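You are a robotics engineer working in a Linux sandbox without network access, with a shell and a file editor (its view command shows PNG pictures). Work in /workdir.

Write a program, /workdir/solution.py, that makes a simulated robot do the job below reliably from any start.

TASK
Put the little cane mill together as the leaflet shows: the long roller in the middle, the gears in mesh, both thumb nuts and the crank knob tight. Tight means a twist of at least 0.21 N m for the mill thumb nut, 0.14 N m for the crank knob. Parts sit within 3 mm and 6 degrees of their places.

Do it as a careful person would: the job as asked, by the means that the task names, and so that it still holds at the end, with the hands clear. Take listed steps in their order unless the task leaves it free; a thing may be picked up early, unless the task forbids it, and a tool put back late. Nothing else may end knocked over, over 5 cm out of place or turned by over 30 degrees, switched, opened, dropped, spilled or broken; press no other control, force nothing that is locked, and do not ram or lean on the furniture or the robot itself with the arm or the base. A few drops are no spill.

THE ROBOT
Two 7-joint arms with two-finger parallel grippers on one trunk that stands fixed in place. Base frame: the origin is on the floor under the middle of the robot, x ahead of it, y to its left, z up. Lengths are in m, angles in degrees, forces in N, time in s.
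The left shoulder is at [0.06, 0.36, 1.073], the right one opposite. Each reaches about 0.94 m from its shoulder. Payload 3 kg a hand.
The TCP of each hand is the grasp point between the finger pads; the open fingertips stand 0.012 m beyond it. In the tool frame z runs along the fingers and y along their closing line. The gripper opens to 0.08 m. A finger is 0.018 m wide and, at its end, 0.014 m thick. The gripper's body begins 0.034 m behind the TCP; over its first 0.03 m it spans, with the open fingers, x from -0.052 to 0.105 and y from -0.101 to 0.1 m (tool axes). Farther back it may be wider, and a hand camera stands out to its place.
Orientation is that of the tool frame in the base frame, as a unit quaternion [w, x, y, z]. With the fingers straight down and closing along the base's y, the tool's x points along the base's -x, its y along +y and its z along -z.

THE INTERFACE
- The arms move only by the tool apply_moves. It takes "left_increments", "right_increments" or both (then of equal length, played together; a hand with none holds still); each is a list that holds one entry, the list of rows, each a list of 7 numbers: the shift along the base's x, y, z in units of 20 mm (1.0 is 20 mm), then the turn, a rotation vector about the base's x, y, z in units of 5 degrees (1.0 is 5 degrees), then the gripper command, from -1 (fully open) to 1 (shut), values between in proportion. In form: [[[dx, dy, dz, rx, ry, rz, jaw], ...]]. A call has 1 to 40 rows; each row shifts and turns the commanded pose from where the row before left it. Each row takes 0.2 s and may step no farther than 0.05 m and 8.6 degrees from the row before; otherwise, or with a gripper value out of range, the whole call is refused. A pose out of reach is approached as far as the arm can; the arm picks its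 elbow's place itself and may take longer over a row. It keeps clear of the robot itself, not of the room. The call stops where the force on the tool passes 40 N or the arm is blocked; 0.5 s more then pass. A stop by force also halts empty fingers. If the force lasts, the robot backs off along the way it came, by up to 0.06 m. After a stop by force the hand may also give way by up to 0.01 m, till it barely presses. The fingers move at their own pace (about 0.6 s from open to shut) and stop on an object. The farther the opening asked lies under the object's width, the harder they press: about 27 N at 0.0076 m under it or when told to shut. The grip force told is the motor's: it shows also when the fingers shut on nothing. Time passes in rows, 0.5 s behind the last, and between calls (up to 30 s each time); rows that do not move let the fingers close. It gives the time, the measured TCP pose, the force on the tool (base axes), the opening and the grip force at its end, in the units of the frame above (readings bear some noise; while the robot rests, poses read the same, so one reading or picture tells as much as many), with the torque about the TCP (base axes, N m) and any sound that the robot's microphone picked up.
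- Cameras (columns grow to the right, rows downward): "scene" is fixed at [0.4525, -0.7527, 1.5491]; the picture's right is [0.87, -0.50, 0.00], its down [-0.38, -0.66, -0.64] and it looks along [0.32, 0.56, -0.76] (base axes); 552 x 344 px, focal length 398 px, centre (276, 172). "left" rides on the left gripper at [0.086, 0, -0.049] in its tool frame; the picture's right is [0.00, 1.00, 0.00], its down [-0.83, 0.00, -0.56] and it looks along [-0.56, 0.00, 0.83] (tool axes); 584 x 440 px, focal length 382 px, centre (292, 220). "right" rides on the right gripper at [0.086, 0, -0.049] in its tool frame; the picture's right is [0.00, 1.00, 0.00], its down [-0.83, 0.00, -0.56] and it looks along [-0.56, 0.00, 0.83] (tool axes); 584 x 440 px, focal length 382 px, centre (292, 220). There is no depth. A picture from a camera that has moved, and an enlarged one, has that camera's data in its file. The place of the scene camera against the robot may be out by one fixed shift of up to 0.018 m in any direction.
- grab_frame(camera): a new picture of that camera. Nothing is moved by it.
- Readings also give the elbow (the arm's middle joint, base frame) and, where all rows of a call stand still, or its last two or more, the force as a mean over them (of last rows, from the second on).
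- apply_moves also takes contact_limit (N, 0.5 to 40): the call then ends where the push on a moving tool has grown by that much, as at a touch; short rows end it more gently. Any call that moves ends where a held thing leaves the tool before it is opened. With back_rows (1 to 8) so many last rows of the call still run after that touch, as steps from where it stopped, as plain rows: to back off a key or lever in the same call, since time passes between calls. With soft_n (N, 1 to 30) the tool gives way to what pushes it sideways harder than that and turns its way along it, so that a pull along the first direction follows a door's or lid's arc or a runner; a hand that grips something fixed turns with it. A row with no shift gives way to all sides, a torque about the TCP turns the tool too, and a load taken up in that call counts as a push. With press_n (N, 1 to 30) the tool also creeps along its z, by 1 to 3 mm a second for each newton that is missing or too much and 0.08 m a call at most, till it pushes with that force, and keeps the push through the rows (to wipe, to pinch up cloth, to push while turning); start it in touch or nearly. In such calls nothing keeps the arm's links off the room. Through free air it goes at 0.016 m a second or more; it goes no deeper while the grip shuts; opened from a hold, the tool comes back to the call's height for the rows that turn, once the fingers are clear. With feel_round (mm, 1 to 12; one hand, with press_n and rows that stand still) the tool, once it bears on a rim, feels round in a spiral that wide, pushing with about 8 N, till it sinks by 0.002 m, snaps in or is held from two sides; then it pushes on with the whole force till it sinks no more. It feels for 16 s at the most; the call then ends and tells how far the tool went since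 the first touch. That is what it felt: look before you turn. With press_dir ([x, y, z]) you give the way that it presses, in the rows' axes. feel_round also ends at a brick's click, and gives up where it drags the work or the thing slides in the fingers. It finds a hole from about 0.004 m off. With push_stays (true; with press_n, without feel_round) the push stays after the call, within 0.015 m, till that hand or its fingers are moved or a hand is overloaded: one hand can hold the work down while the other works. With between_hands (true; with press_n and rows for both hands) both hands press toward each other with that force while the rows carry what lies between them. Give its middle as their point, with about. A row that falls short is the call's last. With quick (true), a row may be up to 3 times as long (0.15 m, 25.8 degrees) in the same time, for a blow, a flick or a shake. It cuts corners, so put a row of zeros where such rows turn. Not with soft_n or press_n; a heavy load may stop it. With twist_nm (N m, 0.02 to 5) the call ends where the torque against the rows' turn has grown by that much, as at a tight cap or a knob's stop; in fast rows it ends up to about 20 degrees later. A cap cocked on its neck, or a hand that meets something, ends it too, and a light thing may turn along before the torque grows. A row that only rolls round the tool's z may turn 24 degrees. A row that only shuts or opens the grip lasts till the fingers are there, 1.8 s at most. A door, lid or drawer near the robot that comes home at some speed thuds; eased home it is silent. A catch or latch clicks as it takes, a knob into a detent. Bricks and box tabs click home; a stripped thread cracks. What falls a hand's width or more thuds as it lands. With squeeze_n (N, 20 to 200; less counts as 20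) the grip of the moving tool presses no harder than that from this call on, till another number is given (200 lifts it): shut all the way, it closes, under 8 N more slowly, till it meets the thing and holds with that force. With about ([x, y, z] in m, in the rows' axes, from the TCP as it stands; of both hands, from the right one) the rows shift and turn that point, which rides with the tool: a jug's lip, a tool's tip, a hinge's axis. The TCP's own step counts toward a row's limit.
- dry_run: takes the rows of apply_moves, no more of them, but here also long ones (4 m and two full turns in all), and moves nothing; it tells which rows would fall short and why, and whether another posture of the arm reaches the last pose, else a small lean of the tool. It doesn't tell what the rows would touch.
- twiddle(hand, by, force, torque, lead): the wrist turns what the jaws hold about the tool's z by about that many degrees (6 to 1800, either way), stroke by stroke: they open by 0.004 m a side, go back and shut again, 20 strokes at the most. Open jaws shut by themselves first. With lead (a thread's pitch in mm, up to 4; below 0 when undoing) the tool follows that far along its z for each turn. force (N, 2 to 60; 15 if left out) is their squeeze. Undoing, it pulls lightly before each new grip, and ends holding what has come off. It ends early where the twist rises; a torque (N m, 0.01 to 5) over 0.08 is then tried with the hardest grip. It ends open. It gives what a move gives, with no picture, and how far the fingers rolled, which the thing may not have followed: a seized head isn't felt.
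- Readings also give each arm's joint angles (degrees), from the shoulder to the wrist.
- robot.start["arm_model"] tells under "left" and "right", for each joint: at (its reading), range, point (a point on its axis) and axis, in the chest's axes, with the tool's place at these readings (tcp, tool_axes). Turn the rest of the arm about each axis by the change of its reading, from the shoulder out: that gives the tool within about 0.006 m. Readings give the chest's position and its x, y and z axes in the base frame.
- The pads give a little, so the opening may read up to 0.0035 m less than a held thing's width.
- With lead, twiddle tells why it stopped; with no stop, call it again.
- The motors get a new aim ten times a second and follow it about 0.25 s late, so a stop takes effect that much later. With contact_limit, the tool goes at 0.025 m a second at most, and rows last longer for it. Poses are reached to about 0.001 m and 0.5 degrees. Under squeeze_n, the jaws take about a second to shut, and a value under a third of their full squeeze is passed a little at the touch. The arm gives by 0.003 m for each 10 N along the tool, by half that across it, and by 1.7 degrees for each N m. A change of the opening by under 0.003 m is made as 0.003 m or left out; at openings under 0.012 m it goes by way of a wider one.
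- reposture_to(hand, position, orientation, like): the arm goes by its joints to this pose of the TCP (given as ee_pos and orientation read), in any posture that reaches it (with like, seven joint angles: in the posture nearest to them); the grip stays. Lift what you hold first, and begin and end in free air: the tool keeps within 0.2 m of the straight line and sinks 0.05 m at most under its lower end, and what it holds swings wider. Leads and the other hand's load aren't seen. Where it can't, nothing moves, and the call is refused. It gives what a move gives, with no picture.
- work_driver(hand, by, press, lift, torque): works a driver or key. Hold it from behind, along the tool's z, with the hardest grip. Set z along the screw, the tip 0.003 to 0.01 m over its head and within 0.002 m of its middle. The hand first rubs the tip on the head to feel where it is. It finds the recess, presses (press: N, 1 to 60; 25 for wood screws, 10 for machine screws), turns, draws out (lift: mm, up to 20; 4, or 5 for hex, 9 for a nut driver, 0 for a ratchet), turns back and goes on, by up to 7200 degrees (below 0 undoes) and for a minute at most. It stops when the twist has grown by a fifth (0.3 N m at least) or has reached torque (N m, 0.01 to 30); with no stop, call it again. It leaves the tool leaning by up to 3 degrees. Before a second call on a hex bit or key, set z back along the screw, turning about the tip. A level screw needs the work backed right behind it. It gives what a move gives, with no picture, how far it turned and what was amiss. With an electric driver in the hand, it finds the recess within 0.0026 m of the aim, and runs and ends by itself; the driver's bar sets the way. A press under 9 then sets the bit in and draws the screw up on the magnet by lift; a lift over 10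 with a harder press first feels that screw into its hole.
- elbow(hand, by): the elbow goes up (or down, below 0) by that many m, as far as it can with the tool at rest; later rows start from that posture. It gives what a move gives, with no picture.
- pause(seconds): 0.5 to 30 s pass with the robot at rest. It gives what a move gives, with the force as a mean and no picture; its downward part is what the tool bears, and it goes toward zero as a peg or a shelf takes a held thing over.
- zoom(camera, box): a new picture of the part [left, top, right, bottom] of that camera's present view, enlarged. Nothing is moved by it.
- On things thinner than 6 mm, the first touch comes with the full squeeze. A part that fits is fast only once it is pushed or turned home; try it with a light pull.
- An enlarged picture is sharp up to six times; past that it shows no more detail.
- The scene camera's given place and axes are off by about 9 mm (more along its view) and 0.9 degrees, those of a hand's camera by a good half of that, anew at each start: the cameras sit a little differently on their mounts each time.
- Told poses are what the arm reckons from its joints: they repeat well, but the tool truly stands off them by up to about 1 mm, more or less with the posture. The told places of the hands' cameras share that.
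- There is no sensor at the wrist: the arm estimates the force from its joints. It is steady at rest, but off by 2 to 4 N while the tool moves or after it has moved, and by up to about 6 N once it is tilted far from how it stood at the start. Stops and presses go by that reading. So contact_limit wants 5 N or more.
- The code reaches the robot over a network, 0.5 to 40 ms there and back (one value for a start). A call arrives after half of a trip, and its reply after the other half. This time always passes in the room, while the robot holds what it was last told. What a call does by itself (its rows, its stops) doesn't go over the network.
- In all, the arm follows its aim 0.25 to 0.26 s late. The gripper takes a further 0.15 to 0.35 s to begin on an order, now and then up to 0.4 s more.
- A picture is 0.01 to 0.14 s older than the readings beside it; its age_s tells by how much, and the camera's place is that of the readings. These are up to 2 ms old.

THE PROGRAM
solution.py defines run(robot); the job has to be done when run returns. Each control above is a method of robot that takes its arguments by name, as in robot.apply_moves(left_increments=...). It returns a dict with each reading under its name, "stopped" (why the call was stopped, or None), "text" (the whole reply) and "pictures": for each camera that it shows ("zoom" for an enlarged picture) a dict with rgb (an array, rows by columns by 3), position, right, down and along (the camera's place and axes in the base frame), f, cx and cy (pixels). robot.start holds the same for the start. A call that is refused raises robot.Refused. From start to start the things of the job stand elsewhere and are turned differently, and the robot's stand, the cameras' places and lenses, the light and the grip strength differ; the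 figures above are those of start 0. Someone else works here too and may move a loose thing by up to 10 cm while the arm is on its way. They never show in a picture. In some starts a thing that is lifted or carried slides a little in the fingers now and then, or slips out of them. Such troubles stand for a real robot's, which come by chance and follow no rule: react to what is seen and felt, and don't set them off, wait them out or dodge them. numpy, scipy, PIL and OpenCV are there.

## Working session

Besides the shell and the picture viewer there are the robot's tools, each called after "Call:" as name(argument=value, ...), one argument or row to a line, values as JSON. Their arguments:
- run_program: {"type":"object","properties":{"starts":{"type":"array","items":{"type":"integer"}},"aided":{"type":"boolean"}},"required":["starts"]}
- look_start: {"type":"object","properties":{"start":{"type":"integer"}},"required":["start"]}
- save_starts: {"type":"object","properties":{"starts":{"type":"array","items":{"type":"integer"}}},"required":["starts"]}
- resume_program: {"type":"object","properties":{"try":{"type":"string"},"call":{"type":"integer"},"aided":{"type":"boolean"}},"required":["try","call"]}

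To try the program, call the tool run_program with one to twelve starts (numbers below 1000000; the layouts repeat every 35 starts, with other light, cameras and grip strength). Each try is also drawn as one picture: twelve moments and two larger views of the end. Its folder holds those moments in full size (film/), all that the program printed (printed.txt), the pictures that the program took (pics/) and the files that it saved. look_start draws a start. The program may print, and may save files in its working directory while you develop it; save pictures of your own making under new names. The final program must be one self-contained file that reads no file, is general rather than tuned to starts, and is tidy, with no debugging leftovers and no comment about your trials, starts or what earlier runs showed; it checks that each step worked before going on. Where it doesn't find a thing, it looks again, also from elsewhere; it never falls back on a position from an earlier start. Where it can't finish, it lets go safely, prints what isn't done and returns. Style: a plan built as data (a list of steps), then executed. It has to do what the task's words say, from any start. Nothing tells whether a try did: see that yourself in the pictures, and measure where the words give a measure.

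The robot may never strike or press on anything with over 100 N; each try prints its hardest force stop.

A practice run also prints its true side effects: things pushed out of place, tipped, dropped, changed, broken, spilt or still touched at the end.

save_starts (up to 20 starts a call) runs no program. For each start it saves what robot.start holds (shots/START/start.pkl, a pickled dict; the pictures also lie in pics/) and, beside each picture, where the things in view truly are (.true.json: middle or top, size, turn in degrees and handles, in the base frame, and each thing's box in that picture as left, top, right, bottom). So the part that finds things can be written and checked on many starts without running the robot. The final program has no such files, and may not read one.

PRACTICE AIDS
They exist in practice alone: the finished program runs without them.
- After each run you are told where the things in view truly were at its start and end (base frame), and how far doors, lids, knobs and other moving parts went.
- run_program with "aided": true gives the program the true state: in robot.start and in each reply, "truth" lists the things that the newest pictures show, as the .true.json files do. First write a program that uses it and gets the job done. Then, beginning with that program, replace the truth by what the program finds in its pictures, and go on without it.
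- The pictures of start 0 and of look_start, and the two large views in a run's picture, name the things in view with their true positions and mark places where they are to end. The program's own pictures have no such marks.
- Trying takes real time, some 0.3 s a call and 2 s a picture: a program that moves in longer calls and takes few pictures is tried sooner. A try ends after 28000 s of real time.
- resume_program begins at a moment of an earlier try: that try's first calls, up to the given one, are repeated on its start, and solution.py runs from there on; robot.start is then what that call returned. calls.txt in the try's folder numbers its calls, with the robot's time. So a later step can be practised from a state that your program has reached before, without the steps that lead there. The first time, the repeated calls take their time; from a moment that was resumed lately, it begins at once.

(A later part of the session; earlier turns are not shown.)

View /workdir/runs/059_start46/film.png

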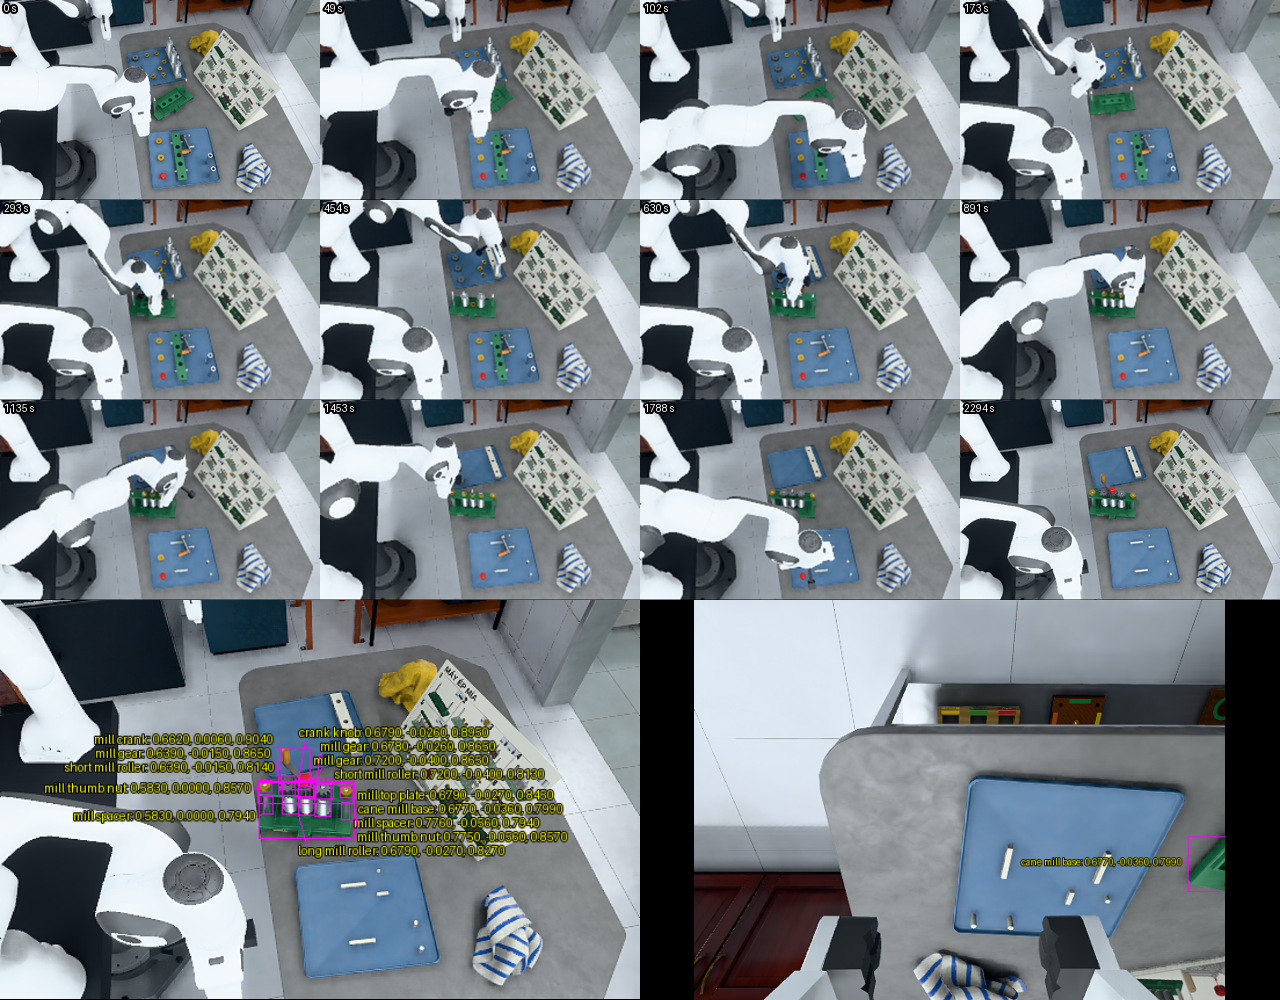

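```bash
cd /workdir && cat src/e_bench.py src/f_tow.py
```

```text
# ---------------------------------------------------------------- the bench

TABLE, TRAY, TABLE_EDGE = 0.73, 0.734, 0.55
LEVELS = {BASE: TABLE, PLATE: TRAY + 0.008, SHORT_ROLLER: TRAY + 0.002, LONG_ROLLER: TRAY + 0.002}
STOCK = {'left': {GEAR: 3, BUSH: 6, SHORT_ROLLER: 2, LONG_ROLLER: 1},
         'right': {PLATE: 1, NUT: 2, KNOB: 1, SPACER: 2, CRANK: 1}}
ROLLERS = (SHORT_ROLLER, LONG_ROLLER)
CELL, GRID = 0.004, (300, 500)


def cells(points):
    """The cells of the table's grid in which the points lie."""
    return tuple(np.clip(((points[:, :2] + [0, 1]) / CELL).astype(int), 0, np.array(GRID) - 1).T)


class Relief:
    """How high things stand on the table, each widened by a margin."""

    def __init__(self, points, margin):
        heights = np.full(GRID, TRAY + 0.02, np.float32)
        np.maximum.at(heights, cells(points), points[:, 2])
        size = 2 * round(margin / CELL) + 1
        self.heights = cv2.dilate(heights, cv2.getStructuringElement(cv2.MORPH_ELLIPSE, (size, size))) + margin

    def lift(self, points):
        """How far these points have to rise to pass over everything."""
        return float((self.heights[cells(points)] - points[:, 2]).max())


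class Bench:
    """The two hands and what they know of the table: trays, loose parts and the mill so far."""

    def __init__(self, robot):
        self.robot = robot
        self.hands = {name: Hand(robot, name) for name in ('left', 'right')}
        self.trays = {}
        self.loose = []
        self.homes = []
        self.last_seen = np.array([0.75, 0, TRAY])
        self.base = None
        self.fitted = []
        self.setbacks = 0
        self.dice = np.random.default_rng(0)

    @property
    def mill(self):
        if self.base is None:
            return []
        return [Thing(BASE, self.base)] + [self.placed(part) for part in self.fitted]

    def obstacles(self, but=None):
        """Points all over the mill, the loose parts and the trays' rims."""
        rims = [loop(list(outline / MM), TRAY / MM + 6, 6)[:, :3] for outline in self.trays.values()]
        return np.vstack([[0, 0, 0], *rims, *[thing.hull for thing in self.mill + self.loose if thing is not but]])

    def forget(self, thing):
        """Strikes the part off the loose ones; a search for it will begin where it was."""
        self.loose.remove(thing)
        self.last_seen = thing.middle

    def fitted_at(self, shapes, x):
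        """The part of one of these shapes that was fitted last at that place along the row (mm)."""
        return [part for part in self.fitted if part.shape in shapes and abs(part.pose[0, 3] - x * MM) < 0.01][-1]

    def placed(self, part):
        """A fitted part where it stands on the table."""
        return Thing(part.shape, self.base @ part.pose)

    def correct(self, part, seen):
        """Notes where in its play, and how turned, a fitted part has been seen."""
        pose = inverse(self.base) @ seen.pose
        part.pose = flat(*pose[:2, 3], part.pose[2, 3], yaw_of(pose))

    def rest_of_mill(self, part=None):
        """The mill without this fitted part, or without the base."""
        return [thing for thing, own in zip(self.mill, [None, *self.fitted]) if own is not part]

    def whim(self):
        """A random cost that makes each new attempt at a step go about it a little differently."""
        return self.setbacks * self.dice.uniform(0, 0.6)

    def other(self, hand):
        return self.hands['right' if hand.name == 'left' else 'left']

    def travel(self, hand, goal, margin=0.014):
        """Takes the hand up, over all that is in the way, and down to the goal."""
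        if apart(self.other(hand).pose, goal) < 0.45:
            self.park(self.other(hand))
        relief, bulk = Relief(self.obstacles(), margin), hand.bulk
        start, end = hand.aim.copy(), goal.copy()
        lifts = [pose[2, 3] + relief.lift(apply(pose, bulk)) for pose in [start, *hand.stations(start, end, 0.01, 4)]]
        if max(lifts) < min(start[2, 3], end[2, 3]):
            return hand.home_in(goal)
        start[2, 3] = end[2, 3] = max(*lifts, start[2, 3], end[2, 3])
        if not hand.held:
            return hand.home_in(start, end, goal)
        hand.move(start, end)
        hand.home_in(goal, pace=0.005, contact_limit=15)

    def hover(self, hand, goal):
        """Takes the hand as near to the goal as it gets with ease, and well clear of everything."""
        while hand.stretch(goal) > WRIST_REACH - 0.006:
            goal = shifted(goal, 0.01 * unit(hand.shoulder - goal[:3, 3]))
        self.travel(hand, shifted(goal, max(0.0, Relief(self.obstacles(), 0.02).lift(apply(goal, hand.bulk))) * UP))

    def park(self, hand):
        """Takes the hand out of the way, and straightens its arm out if that has wound itself up."""
        spot = frame((0.64 if hand.held else 0.48, 0.46 * hand.side, 1.05), tool_axes(0))
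        if apart(hand.pose, spot) > 0.02:
            hand.go(shifted(hand.aim, max(0.0, 1.0 - hand.position[2]) * UP), spot)
        if hand.position[2] > 0.96 and (abs(hand.joints[2]) > 45 or not hand.is_at(spot)):
            hand.unwind(spot)
        if not hand.is_at(spot):
            raise Trouble(f'the {hand.name} hand does not get out of the way')

    def face(self, hand, point, distance, yaw=0.0):
        """Brings the camera to face the point, with the hand tilted as far as its reach asks."""
        poses = [hand.facing(np.array(point), yaw, tilt, distance) for tilt in range(-8, 40, 6)]
        self.hover(hand, next((pose for pose in poses if hand.strain(pose) < 0.7), poses[-1]))

    def view_of(self, hand, point, distance, yaw=0.0):
        self.face(hand, point, distance, yaw)
        return hand.look()

    def note_tray(self, hand, view):
        """Keeps the outline of the blue tray on this hand's side."""
        soft = cv2.blur(view.rgb, (5, 5))
        grey = soft[~has_hue(soft, (0, 360), 0.2)].mean(0)
        blue = has_hue(soft * grey.mean() / grey, BLUE, 0.23)
        mask = cv2.morphologyEx(blue.astype(np.uint8), cv2.MORPH_OPEN, np.ones((13, 13)))
        contours = cv2.findContours(mask, cv2.RETR_EXTERNAL, cv2.CHAIN_APPROX_SIMPLE)[0]
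        if contours:
            outline = view.on_level(max(contours, key=cv2.contourArea)[:, 0] + 0.5, TRAY + 0.008)[:, :2]
            if not view.shows(np.insert(outline, 2, TRAY + 0.008, 1)).all():
                outline = np.vstack([outline, self.trays.get(hand.name, outline)])
            self.trays[hand.name] = cv2.convexHull(outline.astype(np.float32))[:, 0]

    def recognise(self, hand, view, shapes, closely):
        """The upright parts of these shapes at the hand's tray; closely, each is confirmed in an enlarged picture."""
        found = []
        for shape in shapes:
            slack, span = (4, 4, 4, 0, 0, 10), (2, 2, 0, 0, 0, shape.period / 2 if shape.round_top else 0)
            for thing, _ in candidates(view, shape, LEVELS.get(shape, TRAY)):
                thing, share = settle(view, thing, slack, span)
                if share < 0.8 * CONVINCING or cv2.pointPolygonTest(self.trays[hand.name], thing.pose[:2, 3], True) < -0.07:
                    continue
                if closely and view.shows(thing.hull).mean() > 0.95:
                    thing, share = settle_alike(hand.look(thing.hull), thing, slack, span)
                    if share > CONVINCING:
                        found.append((share, thing))
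                elif not closely:
                    found.append((share, thing))
        kept = []
        for _, thing in sorted(found, key=lambda pair: -pair[0]):
            if not any(overlap(thing, other) for other in kept):
                kept.append(thing)
        return kept

    def take_stock(self, hand, view, shapes):
        """Brings the list of loose parts up to date with what this view shows."""
        found = self.recognise(hand, view, shapes, closely=True)
        self.loose = found + [old for old in self.loose if not any(overlap(old, new) for new in found)
                              and not (old.shape in shapes and view.clearly_shows(old.hull))]

    def known(self, shape):
        return [thing for thing in self.loose if thing.shape is shape]

    def misses(self, shape):
        """Whether a part of this shape is neither fitted nor known to lie somewhere."""
        return sum(thing.shape is shape for thing in self.loose + self.fitted) < {**STOCK['left'], **STOCK['right']}[shape]

    def lacking(self, hand):
        """The shapes of which this hand's tray should hold more than have been seen."""
        shapes = [shape for shape in STOCK[hand.name] if self.misses(shape)]
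        return list({*shapes, *ROLLERS}) if set(shapes) & set(ROLLERS) else shapes

    def tray_view(self, hand, ahead=0.0, aside=0.0, distance=0.38):
        middle = np.array(cv2.minAreaRect(self.trays[hand.name])[0]) + (ahead, aside)
        view = self.view_of(hand, (*middle, TRAY), distance)
        self.note_tray(hand, view)
        return view

    def find_tray(self, hand):
        """Finds the hand's tray, and roughly what is on it."""
        for aside in (0.27, 0.45):
            if hand.name not in self.trays:
                self.note_tray(hand, self.view_of(hand, (0.75, aside * hand.side, TRAY), 0.42))
        if hand.name not in self.trays:
            raise Trouble(f'there is no tray on the {hand.name}')
        seen = self.recognise(hand, self.tray_view(hand, 0.02), list(STOCK[hand.name]), closely=False)
        self.loose = [thing for thing in self.loose if thing.shape not in STOCK[hand.name]]
        self.loose += [t for t in seen if cv2.pointPolygonTest(self.trays[hand.name], t.pose[:2, 3], False) > 0]

    def survey(self, hand):
        """Finds all the parts on the hand's tray."""
        shapes = list(STOCK[hand.name])
        stations = ((0.02, 0, 0.38), (0.16, 0, 0.36), (0.16, -0.09, 0.34), (0.16, 0.09, 0.34), (0, 0.07, 0.33), (0, -0.07, 0.33))
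        for station in stations:
            self.take_stock(hand, self.tray_view(hand, *station), shapes)
            shapes = self.lacking(hand)
            if not shapes:
                break
        self.homes += [Thing(thing.shape, thing.pose) for thing in self.loose if thing.shape in STOCK[hand.name]]

    def calibrate(self, hand):
        """Finds how the camera sits on the hand, from several views of the flat parts."""
        marks = [t for t in self.loose if t.shape in STOCK[hand.name] and t.shape in (GEAR, BUSH, NUT, PLATE)]
        if len(marks) < 2:
            raise Trouble(f'too few parts on the {hand.name} tray')
        middle = np.mean([thing.top.mean(0) for thing in marks], 0)
        rolls = [frame(middle + 0.125 * UP, tool_axes(yaw)) for yaw in (0, 85, -85)]
        swings = [hand.facing(middle, 0, tilt, distance) for tilt, distance in ((-8, 0.33), (20, 0.2), (-18, 0.2))]
        views = []
        for pose in rolls + [pose for pose in swings if hand.strain(pose) < 0.9]:
            self.travel(hand, pose)
            views.append(hand.look())
            hand.mount, moved, error = adjust_mount(views, marks, len(rolls))
            for thing, better in zip(marks, moved):
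                thing.pose = better.pose
        if error > 0.6:
            raise Trouble(f"the {hand.name} camera's views do not agree")

    def find_base(self, hand):
        """Searches between the trays for the base, with what has been built on it."""
        gap = np.mean([outline[:, 1].mean() for outline in self.trays.values()])
        around = (0.78, gap) if self.base is None else self.base[:2, 3]
        for ahead, aside in ((0, 0), (0.06, -0.1), (0.06, 0.1), (-0.1, 0)):
            view = self.view_of(hand, (around[0] + ahead, around[1] + aside, TABLE + 0.03), 0.36)
            if self.spot_base(view):
                return
        raise Trouble('the base is not to be seen')

    def spot_base(self, view):
        before = self.base
        seeds = [thing.pose for shape in (BASE, BASE_OUTLINE) for thing, _ in candidates(view, shape, TABLE, most=3)]
        best = (0.8 * CONVINCING, None)
        for self.base in [pose @ flat(0, 0, 0, yaw) for pose in seeds + ([] if before is None else [before])
                          for yaw in ((0, 180) if self.fitted else (0,))]:
            share = self.refit(view, (4, 4, 0, 0, 0, 2))
            kept = before is not None and abs(wrap(yaw_of(self.base) - yaw_of(before))) < 90
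            best = max(best, (share + 0.04 * kept, self.base), key=first)
        self.base = before if best[1] is None else best[1]
        return best[1] is not None

    def refit(self, view, span, spot=(0, 0, 30)):
        """Fits the whole mill to the view, so that it is truest at that spot of it (mm).

        Returns the share of its edges that were found.
        """
        pivot = self.base @ frame(np.array(spot) * MM)
        motion, share = fit(view, self.mill, pivot, (4, 4, 3, 0.6, 0.6, 2), span)
        self.base = upright(motion @ pivot) @ frame(-np.array(spot) * MM)
        return share
# ---------------------------------------------------------------- drawing the base within reach

SWERVE = 4.6  # how far the base turns (rad) for each m that a stud is pulled sideways
FOOTPRINT = np.vstack([oblong(120, 55, 0, 12), oblong(16, 72, 0, 12)])[:, :2]


def towed(places, end, directions, step):
    """Base places (rows of x, y, yaw in rad) after the stud at that end is pulled one step."""
    def along(yaws):
        return end * STUD * MM * np.stack([np.cos(yaws), np.sin(yaws)], -1)

    sideways = end * np.sin(directions - places[:, 2])
    yaws = places[:, 2] + SWERVE * step * sideways
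    studs = places[:, :2] + along(places[:, 2]) + step * np.stack([np.cos(directions), np.sin(directions)], -1)
    return np.column_stack([studs - along(yaws), yaws])


class Towing:
    """Plans pulls on the studs that bring the base where both hands work on it with ease."""

    def __init__(self, bench):
        self.bench = bench
        taken = np.zeros(GRID, np.uint8)
        for outline in bench.trays.values():
            cv2.fillConvexPoly(taken, np.column_stack(cells(outline)[::-1]).astype(np.int32), 1)
        for thing in bench.loose:
            taken[cells(thing.hull)] = 1
        taken[:int((TABLE_EDGE - 0.012) / CELL)] = 1
        self.free = (cv2.distanceTransform(1 - taken, cv2.DIST_L2, 5) - cv2.distanceTransform(taken, cv2.DIST_L2, 5)) * CELL

    @staticmethod
    def spots(places, points):
        """Where these points of the base lie, for each place."""
        cos, sin = np.cos(places[:, 2:]), np.sin(places[:, 2:])
        return places[:, None, :2] + np.stack([cos * points[:, 0] - sin * points[:, 1],
                                               sin * points[:, 0] + cos * points[:, 1]], -1)

    def room(self, places):
        spots = self.spots(places, FOOTPRINT)
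        return self.free[cells(spots.reshape(-1, 2))].reshape(len(places), -1).min(1)

    def shortfall(self, places):
        """By how much the studs and the holes lie beyond easy reach."""
        def beyond(hand, offset, reach):
            spots = self.spots(places, np.array([[-offset, 0], [offset, 0]]) * MM)
            return np.linalg.norm(spots - self.bench.hands[hand].shoulder[:2], axis=2).max(1) - reach

        return np.maximum(beyond('right', STUD, 0.782), beyond('left', PITCH, 0.782))

    def first_pull(self):
        """The stud's end and the way to pull it, or None if pulling gains nothing."""
        base = self.bench.base
        places = np.array([[*base[:2, 3], np.radians(yaw_of(base))]])
        if self.shortfall(places)[0] < 0.004:
            return None
        least_room = min(0.012, self.room(places)[0] - 0.001)
        best, choice = self.shortfall(places)[0] - 0.004, None
        costs, firsts = np.zeros(1), None
        for _ in range(3):
            reached = []
            for end in (-1, 1):
                source = np.repeat(np.arange(len(places)), 24)
                directions = np.tile(np.radians(np.arange(0, 360, 15)), len(places))
                now = places[source]
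                studs = self.spots(now, np.array([[end * STUD * MM, 0]]))[:, 0]
                reach = np.min([np.linalg.norm(studs - hand.shoulder[:2], axis=1) for hand in self.bench.hands.values()], 0)
                alive = reach < 0.87
                fees = costs[source] + 0.003 + 0.2 * np.maximum(reach - 0.795, 0)
                rates = 0.03 + 0.1 * np.maximum(-end * np.cos(directions - now[:, 2]), 0)
                for length in np.arange(0.01, 0.205, 0.01):
                    now, source, directions, fees, rates = (v[alive] for v in (now, source, directions, fees, rates))
                    now = towed(towed(now, end, directions, 0.005), end, directions, 0.005)
                    alive = self.room(now) >= least_room if len(now) else np.zeros(0, bool)
                    pulls = firsts[source] if firsts is not None else np.column_stack(
                        [np.full(len(now), end), length * np.cos(directions), length * np.sin(directions)])
                    reached.append(np.column_stack([now, fees + rates * length, pulls])[alive])
            reached = np.vstack(reached)
            if not len(reached):
                break
            totals = np.maximum(self.shortfall(reached[:, :3]), -0.008) + reached[:, 3] \
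                + 0.5 * np.maximum(0.012 - self.room(reached[:, :3]), 0)
            reached, totals = reached[totals.argsort()], np.sort(totals)
            if totals[0] < best:
                best, choice = totals[0], (int(reached[0, 4]), np.array([*reached[0, 5:], 0]))
            distinct = np.sort(np.unique(np.round(reached[:, :3] / (0.02, 0.02, 0.2)), axis=0, return_index=True)[1])[:120]
            places, costs, firsts = reached[distinct, :3], reached[distinct, 3], reached[distinct, 4:]
        return choice


def pull_stud(bench, end, shift):
    """Takes a stud by its smooth part and slides the base along the table."""
    def stud():
        return apply(bench.base, np.array([end * STUD, 0, 112]) * MM)

    def askew(axes):
        """How much of the pull the pads would have to carry by friction alone."""
        return abs(unit(shift) @ axes[:, 0])

    def cost(option):
        hand, axes = option
        poses = [frame(stud() + share * shift, axes) for share in (0, 1)]
        tight = max(0.02 - clearance(pose, 0.04, loose) for pose in poses)
        strain = max(hand.strain(pose) for pose in poses)
        return max(0.3 * strain, 20 * (strain - 0.9)) + 200 * max(tight, 0) + 2 * askew(axes) ** 2 + 3 * (1 + axes[2, 2])

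    loose = np.vstack([thing.hull for thing in bench.loose])
    hand, axes = min(((hand, tool_axes(yaw, tilt)) for hand in bench.hands.values() if not hand.held
                      for yaw in range(-120, 121, 10) for tilt in (0, 12, 24)), key=cost)
    if askew(axes) > 0.6:
        shift = unit(shift) * min(np.linalg.norm(shift), 0.04)
    hand.jaws(0.045)
    bench.travel(hand, frame(stud() + 0.07 * UP, axes))
    before = stud()
    if bench.refit(hand.look(), (5, 5, 0, 0, 0, 3)) < CONVINCING or np.linalg.norm(stud() - before) > 0.012:
        return
    hand.move(frame(stud() + 0.05 * UP, axes))
    if not hand.go(frame(stud(), axes), pace=0.005, contact_limit=10):
        hand.jaws(0)
        if hand.width > 0.005:
            hand.go(shifted(hand.aim, shift * (1 + 0.003 / np.linalg.norm(shift))), pace=0.004, contact_limit=37)
    hand.let_go(0.035)
    hand.rise(0.06)


def draw_base_near(bench):
    for _ in range(9):
        bench.find_base(bench.hands['right'])
        pull = Towing(bench).first_pull()
        if pull is None:
            return
        pull_stud(bench, *pull)
    raise Trouble('the base could not be drawn within reach')
```

```bash
cd /workdir && cat src/gz_strays.py
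```

```text
# ---------------------------------------------------------------- parts that have gone astray

ROUND = [turn('z', yaw) for yaw in range(0, 360, 15)]
TEETH, SIDES, FACES = ROUND[1::2], ROUND[::12], [turn('x', 90), turn('x', -90)]
HOLDS = {  # where a part can be gripped however it lies: its width, the x and z there (mm), and the hand's turns
    BUSH: [(26, 0, 11, ROUND), (26, 0, 14, ROUND), (18, 0, 9, FACES)],
    NUT: [(30, 0, 5, ROUND), (30, 0, 9, ROUND), (14, 0, 7, FACES)],
    KNOB: [(28, 0, 8, ROUND), (17, 0, 8.5, FACES)],
    GEAR: [(47.3, 0, 7, TEETH), (14, 0, 7, FACES)],
    SPACER: [(20, 0, z, ROUND) for z in (16, 46, 76)],
    **{roller: [(9.8, 0, 117, ROUND[::6]), *[(40, 0, z, ROUND) for z in (30, 52, 75)]] for roller in ROLLERS},
    PLATE: [(width, x, 5, ways) for x in (-20, 20) for width, ways in ((40, SIDES), (10, FACES))],
    CRANK: [(21, 74, 42, ROUND), (16, 40, 11, SIDES), (7.4, 40, 11, FACES), (15, 0, 7.5, FACES)]}
RIGHTS_ITSELF = {BUSH: 25, NUT: 36, KNOB: 40, GEAR: 45, PLATE: 10, CRANK: 8}  # from this lean, when let go
STANDS = {SHORT_ROLLER: 0.016, LONG_ROLLER: 0.016, SPACER: 0.04, PLATE: 0.008, CRANK: 0.008}  # the depth of their stands
TURNED_OVER = (BUSH, NUT, KNOB)  # what can come to rest upside down
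TILE = 0.06  # the side of the squares in which the table is searched
SURE = 5.5  # the evidence at which a search ends


class Lost(Trouble):
    """A part can't be found or can't be got at."""


def ranked(views, seeds, known, reach, least):
    """The seeds fitted to these views, each with its evidence, the likeliest first.

    Left out are those of which a view shows less than the least share, parts already known, and a roller
    that looks more like one of the other length.
    """
    def weigh(things):
        shares, counts = np.transpose([view.evidence(one, known) for view, one in zip(views, things)])
        return (shares - 0.55) @ np.sqrt(counts), shares.min()

    found = []
    for seed in seeds:
        thing = settle_freely(views[-1], seed, known, reach, views[:-1])[0]
        eased = [settle(view, thing, (0.5, 0.5, 0.5, 0.7, 0.7, 0.7), others=known)[0] for view in views]
        kin = ROLLERS if thing.shape in ROLLERS else [thing.shape]
        evidence, share = weigh(eased)
        is_known = any(separation(thing, Thing(thing.shape, other.pose)) < 0.008 for other in known if other.shape in kin)
        is_other = len(views) > 1 and any(weigh([Thing(shape, one.pose) for one in eased])[0] > evidence + 0.3 for shape in kin)
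        if share > least and thing.hull[:, 2].min() > TABLE - 0.02 / len(views) ** 2 and not is_known and not is_other:
            found.append((evidence, thing))
    return sorted(found, key=first, reverse=True)


def second_view(bench, hand, thing, before, known):
    """An enlarged picture of the part from another side than before, or None if the hand gets to no such place."""
    def worth(pose):
        camera = hand.camera_at(pose)
        change = np.linalg.norm(unit(camera.eye - thing.middle) - unit(before.eye - thing.middle))
        return len(camera.visible([thing], known)) * min(change, 0.6) * (1 - pose[2, 2] * 3) * (hand.strain(pose) < 0.8)

    poses = [hand.facing(thing.middle, yaw, tilt, 0.28) for yaw in range(-120, 121, 30) for tilt in (-20, -8, 8, 24)]
    best = max(poses, key=worth)
    if not worth(best):
        return None
    bench.hover(hand, best)
    return hand.look(thing.hull, margin=0.015)


def confirm(bench, hand, view, seeds):
    """The parts that the seeds turn out to be when seen enlarged from two sides, each with its evidence."""
    known, leads, found = bench.mill + bench.loose, [], []
    seeds = [seed for seed in seeds if view.shows(seed.middle, 10)]
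    for _, thing in ranked([view], seeds[:12], known, 0.7, 0.7 * CONVINCING):
        if len(leads) < 3 and all(separation(thing, lead) > 0.025 for lead, _, _ in leads):
            close = hand.look(thing.hull, margin=0.01)
            rivals = [seed for seed in seeds if separation(thing, seed) < 0.015][:5]
            leads.append((thing, close, ranked([close], [thing, *rivals], known, 1.0, 0.85 * CONVINCING)[:3]))
    for _, close, rivals in leads:
        if rivals and all(evidence < SURE for evidence, _ in found):
            second = second_view(bench, hand, rivals[0][1], close, known)
            found += ranked([close, second], [thing for _, thing in rivals], known, 0.7, CONVINCING)[:1] if second else []
    return found


def search(bench, shape, hints=()):
    """Looks for a part that is not accounted for, first where it was last seen, then all over the table."""
    around = bench.last_seen[:2]
    grid = sorted(itertools.product((0.64, 0.86), np.arange(-0.7, 0.6, 0.21)), key=lambda spot: np.linalg.norm(around - spot))
    stations = [(around + (ahead, 0), yaw) for ahead, yaw in ((0.02, 0), (0.06, 70), (0.06, -70))] + [(spot, 0) for spot in grid]
    floor = np.array(list(itertools.product(np.arange(TABLE_EDGE, 1.05, TILE), np.arange(-0.85, 0.8, TILE), [TRAY + 0.004])))
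    decks = [part for part in bench.mill if part.shape is PLATE]
    spots = np.vstack([floor, *[apply(deck.pose, [x * MM, 0, 0.018]) for deck in decks for x in range(-120, 121, 60)]])
    found = []
    for (x, y), yaw in stations:
        hand = min(bench.hands.values(), key=lambda one: abs(one.shoulder[1] - y) + (9 if one.held else 0))
        hand.jaws(WIDEST)
        view, known = bench.view_of(hand, (min(x, 0.9), y, TRAY), 0.33, yaw), bench.mill + bench.loose
        standing = [thing for thing, _ in candidates(view, shape, LEVELS.get(shape, TRAY), most=10)
                    if not any(overlap(thing, other) for other in known)]
        near = spots[view.shows(spots, -15) & (np.linalg.norm(spots - view.eye, axis=1) < 0.5)]
        seeds = standing[:2] + [Thing(shape, pose) for pose in hints] + strays(view, shape, near, known, TILE)
        found += confirm(bench, hand, view, seeds)
        if any(evidence > SURE for evidence, _ in found):
            break
    thing = max(found, key=first, default=(0, None))[1]
    return Thing(shape, upright(thing.pose)) if thing and lean_of(thing.pose) < 3.5 else thing


def find_the_fallen(bench):
    """Searches for the parts that the survey did not find standing, so that the hands keep clear of them."""
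    for name, stock in STOCK.items():
        for shape in filter(bench.misses, stock):
            bench.last_seen = bench.trays[name].mean(0)
            thing = search(bench, shape)
            bench.loose += [thing] if thing else []


def is_on_mill(bench, thing):
    return bool((np.abs(apply(inverse(bench.base), thing.middle)[:2]) < (0.12, 0.055)).all())


def is_handy(bench, hand, thing):
    """Whether the part stands upright, off the mill, where this hand can take it in its usual way."""
    if lean_of(thing.pose) > 9 or thing.hull[:, 2].min() > TRAY + 0.02 or is_on_mill(bench, thing):
        return False
    grip, here = GRIPS[thing.shape], nearby(bench.obstacles(but=thing), thing.pose)
    return any(awkwardness(hand, pose @ tool, grip.width * MM + 2 * GAP, here) < 10
               for tool in grip.poses() for pose in turns(thing.pose, thing.shape.period))


def clears_floor(tool, width, floor):
    """Whether the fingers stay off that level, and the rest of the hand off the trays' rims."""
    return apply(tool, corners(finger_boxes(width)))[:, 2].min() > floor + 0.0005 and \
        apply(tool, corners(HAND_BOXES))[:, 2].min() > TRAY + 0.011


def any_holds(thing):
    """The widths, and the tool's poses in the part's frame, at which it can be gripped as it lies."""
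    floor = thing.hull[:, 2].min()
    for width, x, z, ways in HOLDS[thing.shape]:
        for way, tilt in itertools.product(ways, range(-180, 180, 6)):
            axes = way @ tool_axes(0, tilt)
            _, closing, pointing = (thing.pose[:3, :3] @ axes)[2]
            if pointing > -0.64 or abs(closing) > 0.45:
                continue
            for back in (0, 0.004, 0.008, 0.011)[:3 if ways is ROUND and abs(closing) > 0.14 else 4]:
                tool = frame(np.array([x, 0, z]) * MM - back * axes[:, 2], axes)
                if clears_floor(thing.pose @ tool, width * MM + 2 * GAP, floor) and clearance(tool, None, thing.shape.hull) > 0.002:
                    yield width * MM, tool
                    break


def setting_down(shape, tool, width, lying):
    """The penalties and the part's poses, at yaw 0 on a floor at 0, in which the tool can set it down."""
    for tilt in range(-60, 61, 3):
        pose = frame(rotation=tool_axes(0, tilt) @ tool[:3, :3].T)
        pose = shifted(pose, -apply(pose, shape.hull)[:, 2].min() * UP)
        lean, most = lean_of(pose), RIGHTS_ITSELF.get(shape, 0)
        if clears_floor(shifted(pose @ tool, TRAY * UP), width + 2 * GAP, TRAY):
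            if lean < most:
                yield lean / most + abs(tilt) / 90, pose
            elif lean < 9:
                level = shifted(upright(pose), -pose[2, 3] * UP)
                yield lean / 9, level
            elif lying and abs(lean - 90) < 20:
                yield 4 + abs(lean - 90) / 20 + abs(tilt) / 90 + 100 * apply(pose, shape.middle)[2], pose


def next_holds(shape, pose):
    """The widths and the tool's poses, in the part's frame, by which a part that rests like this is taken next."""
    if lean_of(pose) < 45:
        return [(GRIPS[shape].width * MM, turned @ tool) for tool in GRIPS[shape].poses() for turned in turns(np.eye(4), shape.period)]
    return [(width, tool) for width, tool in any_holds(Thing(shape, shifted(pose, TRAY * UP)))
            if any(setting_down(shape, tool, width, lying=False))]


def free_places(bench, shape, pose, but):
    """The penalties, poses and stands' depths at which a part can rest like this: on a tray or beside one."""
    vacant = [home for home in bench.homes if not any(overlap(home, thing) for thing in bench.loose if thing is not but)]
    for home in vacant:
        if home.shape is shape and shape in STANDS and lean_of(pose) < 0.1:
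            yield from ((0, seat, STANDS[shape]) for seat in turns(home.pose, shape.period if shape in (PLATE, CRANK) else 0))
    if shape in ROLLERS and lean_of(pose) < 45:
        return
    stands = [home.hull[home.hull[:, 2] < TRAY + 0.025] for home in bench.homes if home.shape in STANDS]
    clutter = cKDTree(np.vstack([bench.obstacles(but), *stands]))
    spots = [(0.5 * (home.shape is not shape), (*home.pose[:2, 3], TRAY)) for home in vacant if home.shape not in STANDS]
    for outline, x, gap in itertools.product(bench.trays.values(), (0.63, 0.68, 0.73, 0.78), (0.04, 0.08)):
        spots += [(1, (x, y, TABLE)) for y in (outline[:, 1].min() - gap, outline[:, 1].max() + gap)]
    centred = shifted(pose, -apply(pose, shape.middle) * [1, 1, 0])
    for (penalty, spot), yaw in itertools.product(spots, range(0, 360, 30)):
        seat = flat(*spot, yaw) @ centred
        hull = apply(seat, shape.hull[::5])
        inside = np.max([[cv2.pointPolygonTest(outline, point[:2], True) for point in hull] for outline in bench.trays.values()], 0)
        level = inside.min() > 0.01 if spot[2] == TRAY else -0.13 < inside.min() and inside.max() < -0.012
        if level and hull[:, 0].min() > TABLE_EDGE + 0.025 and clutter.query(hull)[0].min() > 0.01:
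            yield penalty, seat, 0.0


def resting_place(bench, hand, shape, tool, width, pose, but=None):
    """The cost, the pose and the stand's depth of the best place for a part that is set down like this.

    From 10 on, the part could not be taken again from there.
    """
    others, holds, places = bench.obstacles(but), next_holds(shape, pose), []
    for penalty, seat, depth in free_places(bench, shape, pose, but):
        cost = awkwardness(hand, seat @ tool, width + 2 * GAP, nearby(others, seat))
        places += [(penalty + cost + bench.whim(), seat, depth)] if cost < 10 else []
    places.sort(key=first)
    standing = lean_of(pose) < 45
    takers = [one for one in bench.hands.values() if shape in STOCK[one.name] or not standing]
    for cost, seat, depth in places[:40]:
        rest, here = upright(seat) if standing else seat, nearby(others, seat)
        if any(awkwardness(taker, rest @ hold, span + 2 * GAP, here) < 1.3 for span, hold in holds for taker in takers):
            return min(cost, 9), seat, depth
    return (10, *places[0][1:]) if places else (99, None, 0)


def set_down(bench, hand, seat, depth):
    """Carries the load to that pose, in a stand of that depth or on a tray, and lets go."""
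    hover = shifted(seat, (depth + HOVER) * UP)
    bench.travel(hand, hover @ inverse(hand.held.pose))
    if depth and gauge(hand, bench.loose):
        hand.home_in(hover @ inverse(hand.held.pose), pace=0.005, spin=3)
    (feed if depth else lower)(hand, seat, depth + 0.004)
    release(bench, hand)


def turn_over(bench, hand):
    """Passes the load, held upside down, to the other hand, which takes it from its top. Returns that hand."""
    other, shape = bench.other(hand), hand.held.shape
    grip = GRIPS[shape]
    gauge(hand, [])
    meeting = frame((0.62, 0, 1.1), turn('x', -90 * hand.side) @ FINGERS_DOWN)
    tool = hand.held.pose @ next(grip.poses())
    crosswise = min(turns(tool, 3), key=lambda pose: np.linalg.norm(pose[:3, 0] - (0, hand.side, 0)))
    other.jaws(grip.width * MM + 2 * GAP)
    bench.park(other)
    bench.park(hand)
    hand.home_in(meeting)
    goal = hand.pose @ crosswise
    other.home_in(goal @ frame(-0.08 * UP), goal @ frame(-0.025 * UP))
    if other.go(goal, pace=0.005, contact_limit=9) or not other.closes_on(grip.width * MM):
        other.jaws(grip.width * MM + 2 * GAP)
        other.move(goal @ frame(-0.08 * UP))
        bench.park(other)
        raise Trouble(f'the hands do not meet at the {shape.name}')
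    other.hold(hand.load)
    hand.let_go(hand.width + 2 * GAP)
    hand.move(meeting @ frame(-0.1 * UP), pace=0.02)
    bench.park(hand)
    bench.park(other)
    gauge(other, [])
    return other


def put_away(bench, hand):
    """Sets down what the hand holds, upright if it can."""
    if hand.held.pose[2, 2] > 0.6 and hand.held.shape in TURNED_OVER:
        hand = turn_over(bench, hand)
    shape, tool = hand.held.shape, inverse(hand.held.pose)
    ways = sorted(setting_down(shape, tool, hand.width, True), key=first)[:3]
    _, seat, depth = min((resting_place(bench, hand, shape, tool, hand.width, pose) for _, pose in ways),
                         key=first, default=(99, None, 0))
    if seat is None:
        raise Trouble(f'there is no place for the {shape.name}')
    set_down(bench, hand, seat, depth)


def lay_down(bench, hand):
    """Lowers the load over the hand's tray till it touches anything, and lets go."""
    bench.hover(hand, frame((*bench.trays[hand.name].mean(0), 0.95), tool_axes(0)))
    hand.go(shifted(hand.aim, (TRAY - hand.position[2]) * UP), pace=0.005, contact_limit=8)
    release(bench, hand)


def ways_to_take(bench, thing, swivel):
    """The hands, widths and holds that get at the part, with the pose in which they would set it down, best first."""
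    shape, options = thing.shape, []
    here = nearby(bench.obstacles(but=None if swivel else thing), thing.pose)
    for width, tool in any_holds(thing):
        goal, opening = swivelled(thing.pose @ tool, swivel), opening_for(width, swivel)
        _, closing, pointing = goal[2, :3]
        if not clears_floor(goal, opening, thing.hull[:, 2].min()):
            continue
        ways = [(0, None)] if lean_of(thing.pose) > 150 else sorted(setting_down(shape, tool, width, True), key=first)[:1]
        for (penalty, pose), hand in itertools.product(ways, bench.hands.values()):
            cost = awkwardness(hand, goal, opening, here) + bench.whim()
            if cost < 10:
                options.append((cost + penalty + pointing + 2 * abs(closing) + (shape not in STOCK[hand.name]),
                                hand, width, tool, pose))
    return [option[1:] for option in sorted(options, key=first)]


def set_right(bench, thing):
    """Moves the part to a free place: upright if one grip or a change of hands allows that, else on its side.

    Returns False if no hand gets at it.
    """
    for swivel in (0, 20, -20, 35, -35, 50, -50):
        for hand, width, tool, pose in ways_to_take(bench, thing, swivel)[:40]:
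            goal = swivelled(thing.pose @ tool, swivel)
            cost, seat, depth = (0, None, 0) if pose is None else resting_place(bench, hand, thing.shape, tool, width, pose, thing)
            if cost >= 10:
                continue
            bench.park(bench.other(hand))
            stops = [goal] if pose is None else [goal, seat @ tool]
            if hand.can_reach(*[shifted(stop, height * UP) for stop in stops for height in (0.12, 0, 0.12)]):
                take(bench, hand, thing, tool, width, swivel)
                if pose is None:
                    put_away(bench, hand)
                else:
                    set_down(bench, hand, seat, depth)
                return True
    return False
```

```bash
cd /workdir && cat src/b_shapes.py
```

```text
# ---------------------------------------------------------------- the parts

def ring(radius, z, x=0.0):
    """Points and tangents along a level circle."""
    angles = np.linspace(0, 2 * np.pi, int(np.clip(5 * radius, 20, 72)), endpoint=False)
    out = np.stack([np.cos(angles), np.sin(angles), 0 * angles], 1)
    return np.hstack([(radius * out + [x, 0, z]) * MM, np.cross(UP, out)])


def line(start, end, spacing=2.0):
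    """Points and tangents along a straight edge."""
    start, end = np.array(start, float), np.array(end, float)
    count = max(2, int(np.linalg.norm(end - start) / spacing))
    points = start + (np.arange(count)[:, None] + 0.5) / count * (end - start)
    return np.hstack([points * MM, np.tile(unit(end - start), (count, 1))])


def loop(corners, z, spacing=2.0):
    return np.vstack([line((*a, z), (*b, z), spacing) for a, b in zip(corners, corners[1:] + corners[:1])])


def oblong(half_x, half_y, z, spacing=2.0):
    return loop([(half_x, half_y), (-half_x, half_y), (-half_x, -half_y), (half_x, -half_y)], z, spacing)


def square_end(low, high):
    """Edges of a roller's square with its chamfered end."""
    corners = list(itertools.product((-1, 1), repeat=2))
    return [oblong(4.9, 4.9, high, 0.7), oblong(3.4, 3.4, high + 2.5, 0.7),
            *[line((4.9 * i, 4.9 * j, low), (4.9 * i, 4.9 * j, high), 1.0) for i, j in corners]]


def teeth(z):
    flank = [(16.3, -2.95), (21.0, -2.2), (24.2, -1.1), (24.2, 1.1), (21.0, 2.2), (16.3, 2.95)]
    return loop([tuple(turn('z', 30 * k)[:2, :2] @ p) for k in range(12) for p in flank], z)


@dataclass(eq=False)
class Shape:
    """A rigid part, with its origin under its axis.

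    top: the level edges by which it is searched for; more: its other edges; under: those of its underside;
    drums: (x, radius, low, high); boxes: (low corner, high corner);
    period: the turn about its axis after which it looks the same (0 if round); lookalikes: turns at which it nearly does;
    hue: range of its top's hue in degrees (None for bare steel), sampled at the points in skin;
    rests: the ways in which it can lie, each as a pitch and, before that, a roll about its axis.
    """
    name: str
    top: list
    more: list = field(default_factory=list)
    under: list = field(default_factory=list)
    drums: list = field(default_factory=list)
    boxes: list = field(default_factory=list)
    period: float = 0
    lookalikes: tuple = (0,)
    hue: tuple = None
    skin: np.ndarray = None
    rests: tuple = ((0, 0), (90, 0), (180, 0))

    def __post_init__(self):
        self.top = np.vstack(self.top)
        self.height = self.top[0, 2]
        self.edges = np.vstack([self.top, *self.more])
        self.drums = np.reshape(self.drums, (-1, 4)) * MM
        self.boxes = np.reshape(self.boxes, (-1, 2, 3)) * MM
        hull = [ring(r / MM, z / MM, x / MM)[::2, :3] for x, r, low, high in self.drums
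                for z in np.linspace(low, high, 2 + int((high - low) / 0.008))]
        for low, high in self.boxes:
            grid = [np.linspace(a, b, 2 + int((b - a) / 0.008)) for a, b in zip(low, high)]
            hull.append(np.array(list(itertools.product(*grid))))
        self.hull = np.vstack(hull)
        self.middle = (self.hull.min(0) + self.hull.max(0)) / 2
        self.radius = np.linalg.norm(self.top[:, :2], axis=1).max()
        self.round_top = np.abs((self.top[:, :3] * self.top[:, 3:]).sum(1)).max() < 1e-6

    def outline(self, eye):
        """All edges, with the drums' sides as they show from the eye (in the part's frame)."""
        found = [self.edges, *(self.under if eye[2] < self.middle[2] else [])]
        for x, radius, low, high in self.drums:
            distance = np.hypot(eye[0] - x, eye[1])
            if distance > 1.5 * radius:
                for side in (-1, 1):
                    angle = np.arctan2(eye[1], eye[0] - x) + side * np.arccos(radius / distance)
                    foot = np.array([x + radius * np.cos(angle), radius * np.sin(angle), 0])
                    found.append(line((foot + low * UP) / MM, (foot + high * UP) / MM, 1.5))
        return np.vstack(found)

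    def hides(self, points, eye, give=0.25 * MM):
        """Which points lie behind this part, seen from the eye (all in the part's frame)."""
        rays = eye - points
        rays = np.where(np.abs(rays) < 1e-9, 1e-9, rays)
        hidden = np.zeros(len(points), bool)
        for x, radius, low, high in self.drums:
            ends = np.sort((np.array([[low + give], [high - give]]) - points[:, 2]) / rays[:, 2], axis=0)
            first, last = np.maximum(ends[0], 0), np.minimum(ends[1], 1)
            start = points[:, :2] - [x, 0]
            nearest = np.clip(-(start * rays[:, :2]).sum(1) / (rays[:, :2] ** 2).sum(1), first, last)
            miss = np.linalg.norm(start + nearest[:, None] * rays[:, :2], axis=1)
            hidden |= (first < last) & (miss < radius - give)
        for low, high in self.boxes:
            a, b = (low + give - points) / rays, (high - give - points) / rays
            hidden |= np.maximum(np.minimum(a, b).max(1), 0) < np.minimum(np.maximum(a, b).min(1), 1)
        return hidden


GREEN, BRASS, RED, WOOD, BLUE = (95, 175), (28, 72), (-25, 15), (10, 48), (190, 240)
PITCH, STUD = 42, 100
HOLES = (-PITCH, 0, PITCH)
BORES = [(10.6, x) for x in HOLES] + [(5.95, -STUD), (5.95, STUD)]

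BASE = Shape(
    'base', [oblong(65.7, 17.7, 30), *[ring(10.55, 30, x) for x in HOLES]],
    [oblong(119.4, 54.4, 17.6, 8), *[ring(3, 138, x) for x in (-STUD, STUD)]],
    drums=[(x, *size) for x in (-STUD, STUD) for size in ((5, 18, 118.5), (3.7, 119, 136))],
    boxes=[((-119.5, -54.5, 0), (119.5, 54.5, 17.5)), ((-66, -18, 18), (66, 18, 29.5)),
           ((-82, -55, 18), (82, -51, 24)), ((-82, 51, 18), (82, 55, 24))],
    period=180, hue=GREEN, skin=oblong(60, 14, 30, 8))
BASE_OUTLINE = Shape(
    'base', [oblong(119.4, 54.4, 17.6)], boxes=BASE.boxes / MM, period=180, hue=GREEN, skin=oblong(110, 45, 18, 12))
BUSH = Shape(
    'bush', [ring(12.5, 18), ring(8.25, 18)], [ring(13, 17.5), ring(13, 10), ring(7.25, 17)],
    [ring(9.4, 0), ring(7.5, 0)],
    drums=[(0, 13, 10, 17.2), (0, 9.8, 0.3, 10)], hue=BRASS, skin=ring(10.4, 18),
    rests=((0, 0), (70, 0), (90, 0), (180, 0)))
ROLLER_EDGES = [ring(20, 84.1), ring(7, 85), ring(7, 103.5), ring(20, 16)]
ROLLER_UNDERSIDE = [ring(19.2, 15.4), ring(7, 15.4), ring(5.7, 0.3)]
ROLLER_DRUMS = [(0, 20, 15.7, 84.2), (0, 19.4, 84.2, 85), (0, 7, 85, 103.5), (0, 7, 1, 15)]
ROLLER_RESTS = ((0, 0), (30, 0), (60, 0), (90, 0))
SHORT_ROLLER = Shape(
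    'short roller', [ring(19.2, 85)], ROLLER_EDGES + square_end(105, 120.2), ROLLER_UNDERSIDE,
    drums=ROLLER_DRUMS, boxes=[((-4.9, -4.9, 104), (4.9, 4.9, 120.2)), ((-3.5, -3.5, 120), (3.5, 3.5, 122.7))],
    period=90, rests=ROLLER_RESTS)
LONG_ROLLER = Shape(
    'long roller', [ring(19.2, 85)], ROLLER_EDGES + square_end(105, 132.2) + [ring(2, 147.6)], ROLLER_UNDERSIDE,
    drums=ROLLER_DRUMS + [(0, 2.8, 135, 147.3)],
    boxes=[((-4.9, -4.9, 104), (4.9, 4.9, 132.2)), ((-3.5, -3.5, 132), (3.5, 3.5, 134.7))],
    period=90, rests=ROLLER_RESTS)
SPACER = Shape(
    'spacer', [ring(9.6, 92), ring(6.2, 92)], [ring(10, 91.6), ring(5.3, 91.1), ring(10, 0.4), ring(6.2, 0)],
    drums=[(0, 10, 0.4, 91.3)], rests=((0, 0), (90, 0)))
PLATE = Shape(
    'top plate', [oblong(115.7, 19.7, 10, 3), *[ring(radius, 10, x) for radius, x in BORES]],
    [oblong(115.9, 19.9, 0.2, 6)],
    boxes=[((-116, -20, 0.3), (116, 20, 9.5))], period=180, hue=GREEN, skin=oblong(110, 16, 10, 8),
    rests=((0, 0), (90, 90)))
NUT = Shape(
    'thumb nut', [ring(14.62, 14), ring(5.17, 14)], [ring(4.2, 13.1)], [ring(14.62, 2.5), ring(9, 0), ring(4.7, 0)],
    drums=[(0, 14.9, 3.2, 13.3), (0, 9, 0.1, 3.2)], hue=BRASS, skin=ring(10, 14))
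GEAR = Shape(
    'gear', [teeth(14), oblong(5.15, 5.15, 14, 1)],
    boxes=[((-17, -17, 0), (17, 17, 13.5)), ((-24, -9, 0), (24, 9, 13.5)), ((-9, -24, 0), (9, 24, 13.5))],
    period=90, lookalikes=(0, 30, -30), rests=((0, 0), (90, 15)))
CRANK = Shape(
    'crank', [ring(11.7, 15), oblong(5.15, 5.15, 15, 1), *[line((13, y, 15), (66, y, 15)) for y in (-7.3, 7.3)]],
    [ring(8.5, 64.2, 74), ring(11.7, 0), oblong(5.15, 5.15, 0, 1), *[line((13, y, 7.3), (80, y, 7.3), 3) for y in (-7.9, 7.9)]],
    drums=[(0, 12, 0.3, 14.7), (74, 10.25, 25, 53)], boxes=[((11, -8, 7.3), (82.5, 8, 14.7)), ((68, -6, 15), (80, 6, 64))],
    period=360, hue=WOOD, skin=np.vstack([ring(4, z, 74) for z in (30, 50)]),
    rests=((0, 0), *itertools.product((55, 75, 95), (90, -90))))
KNOB = Shape(
    'crank knob', [ring(11, 17)], [ring(13.6, 14), ring(13.6, 0)], [ring(3.3, 0)],
    drums=[(0, 13.6, 0, 14), (0, 11.6, 14, 16)], hue=RED, skin=ring(7, 17))


@dataclass(eq=False)
class Thing:
    shape: Shape
    pose: np.ndarray

    @property
    def hull(self):
        return apply(self.pose, self.shape.hull)

    @property
    def middle(self):
        return apply(self.pose, self.shape.middle)

    @property
    def top(self):
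        return apply(self.pose, self.shape.top[:, :3])
```

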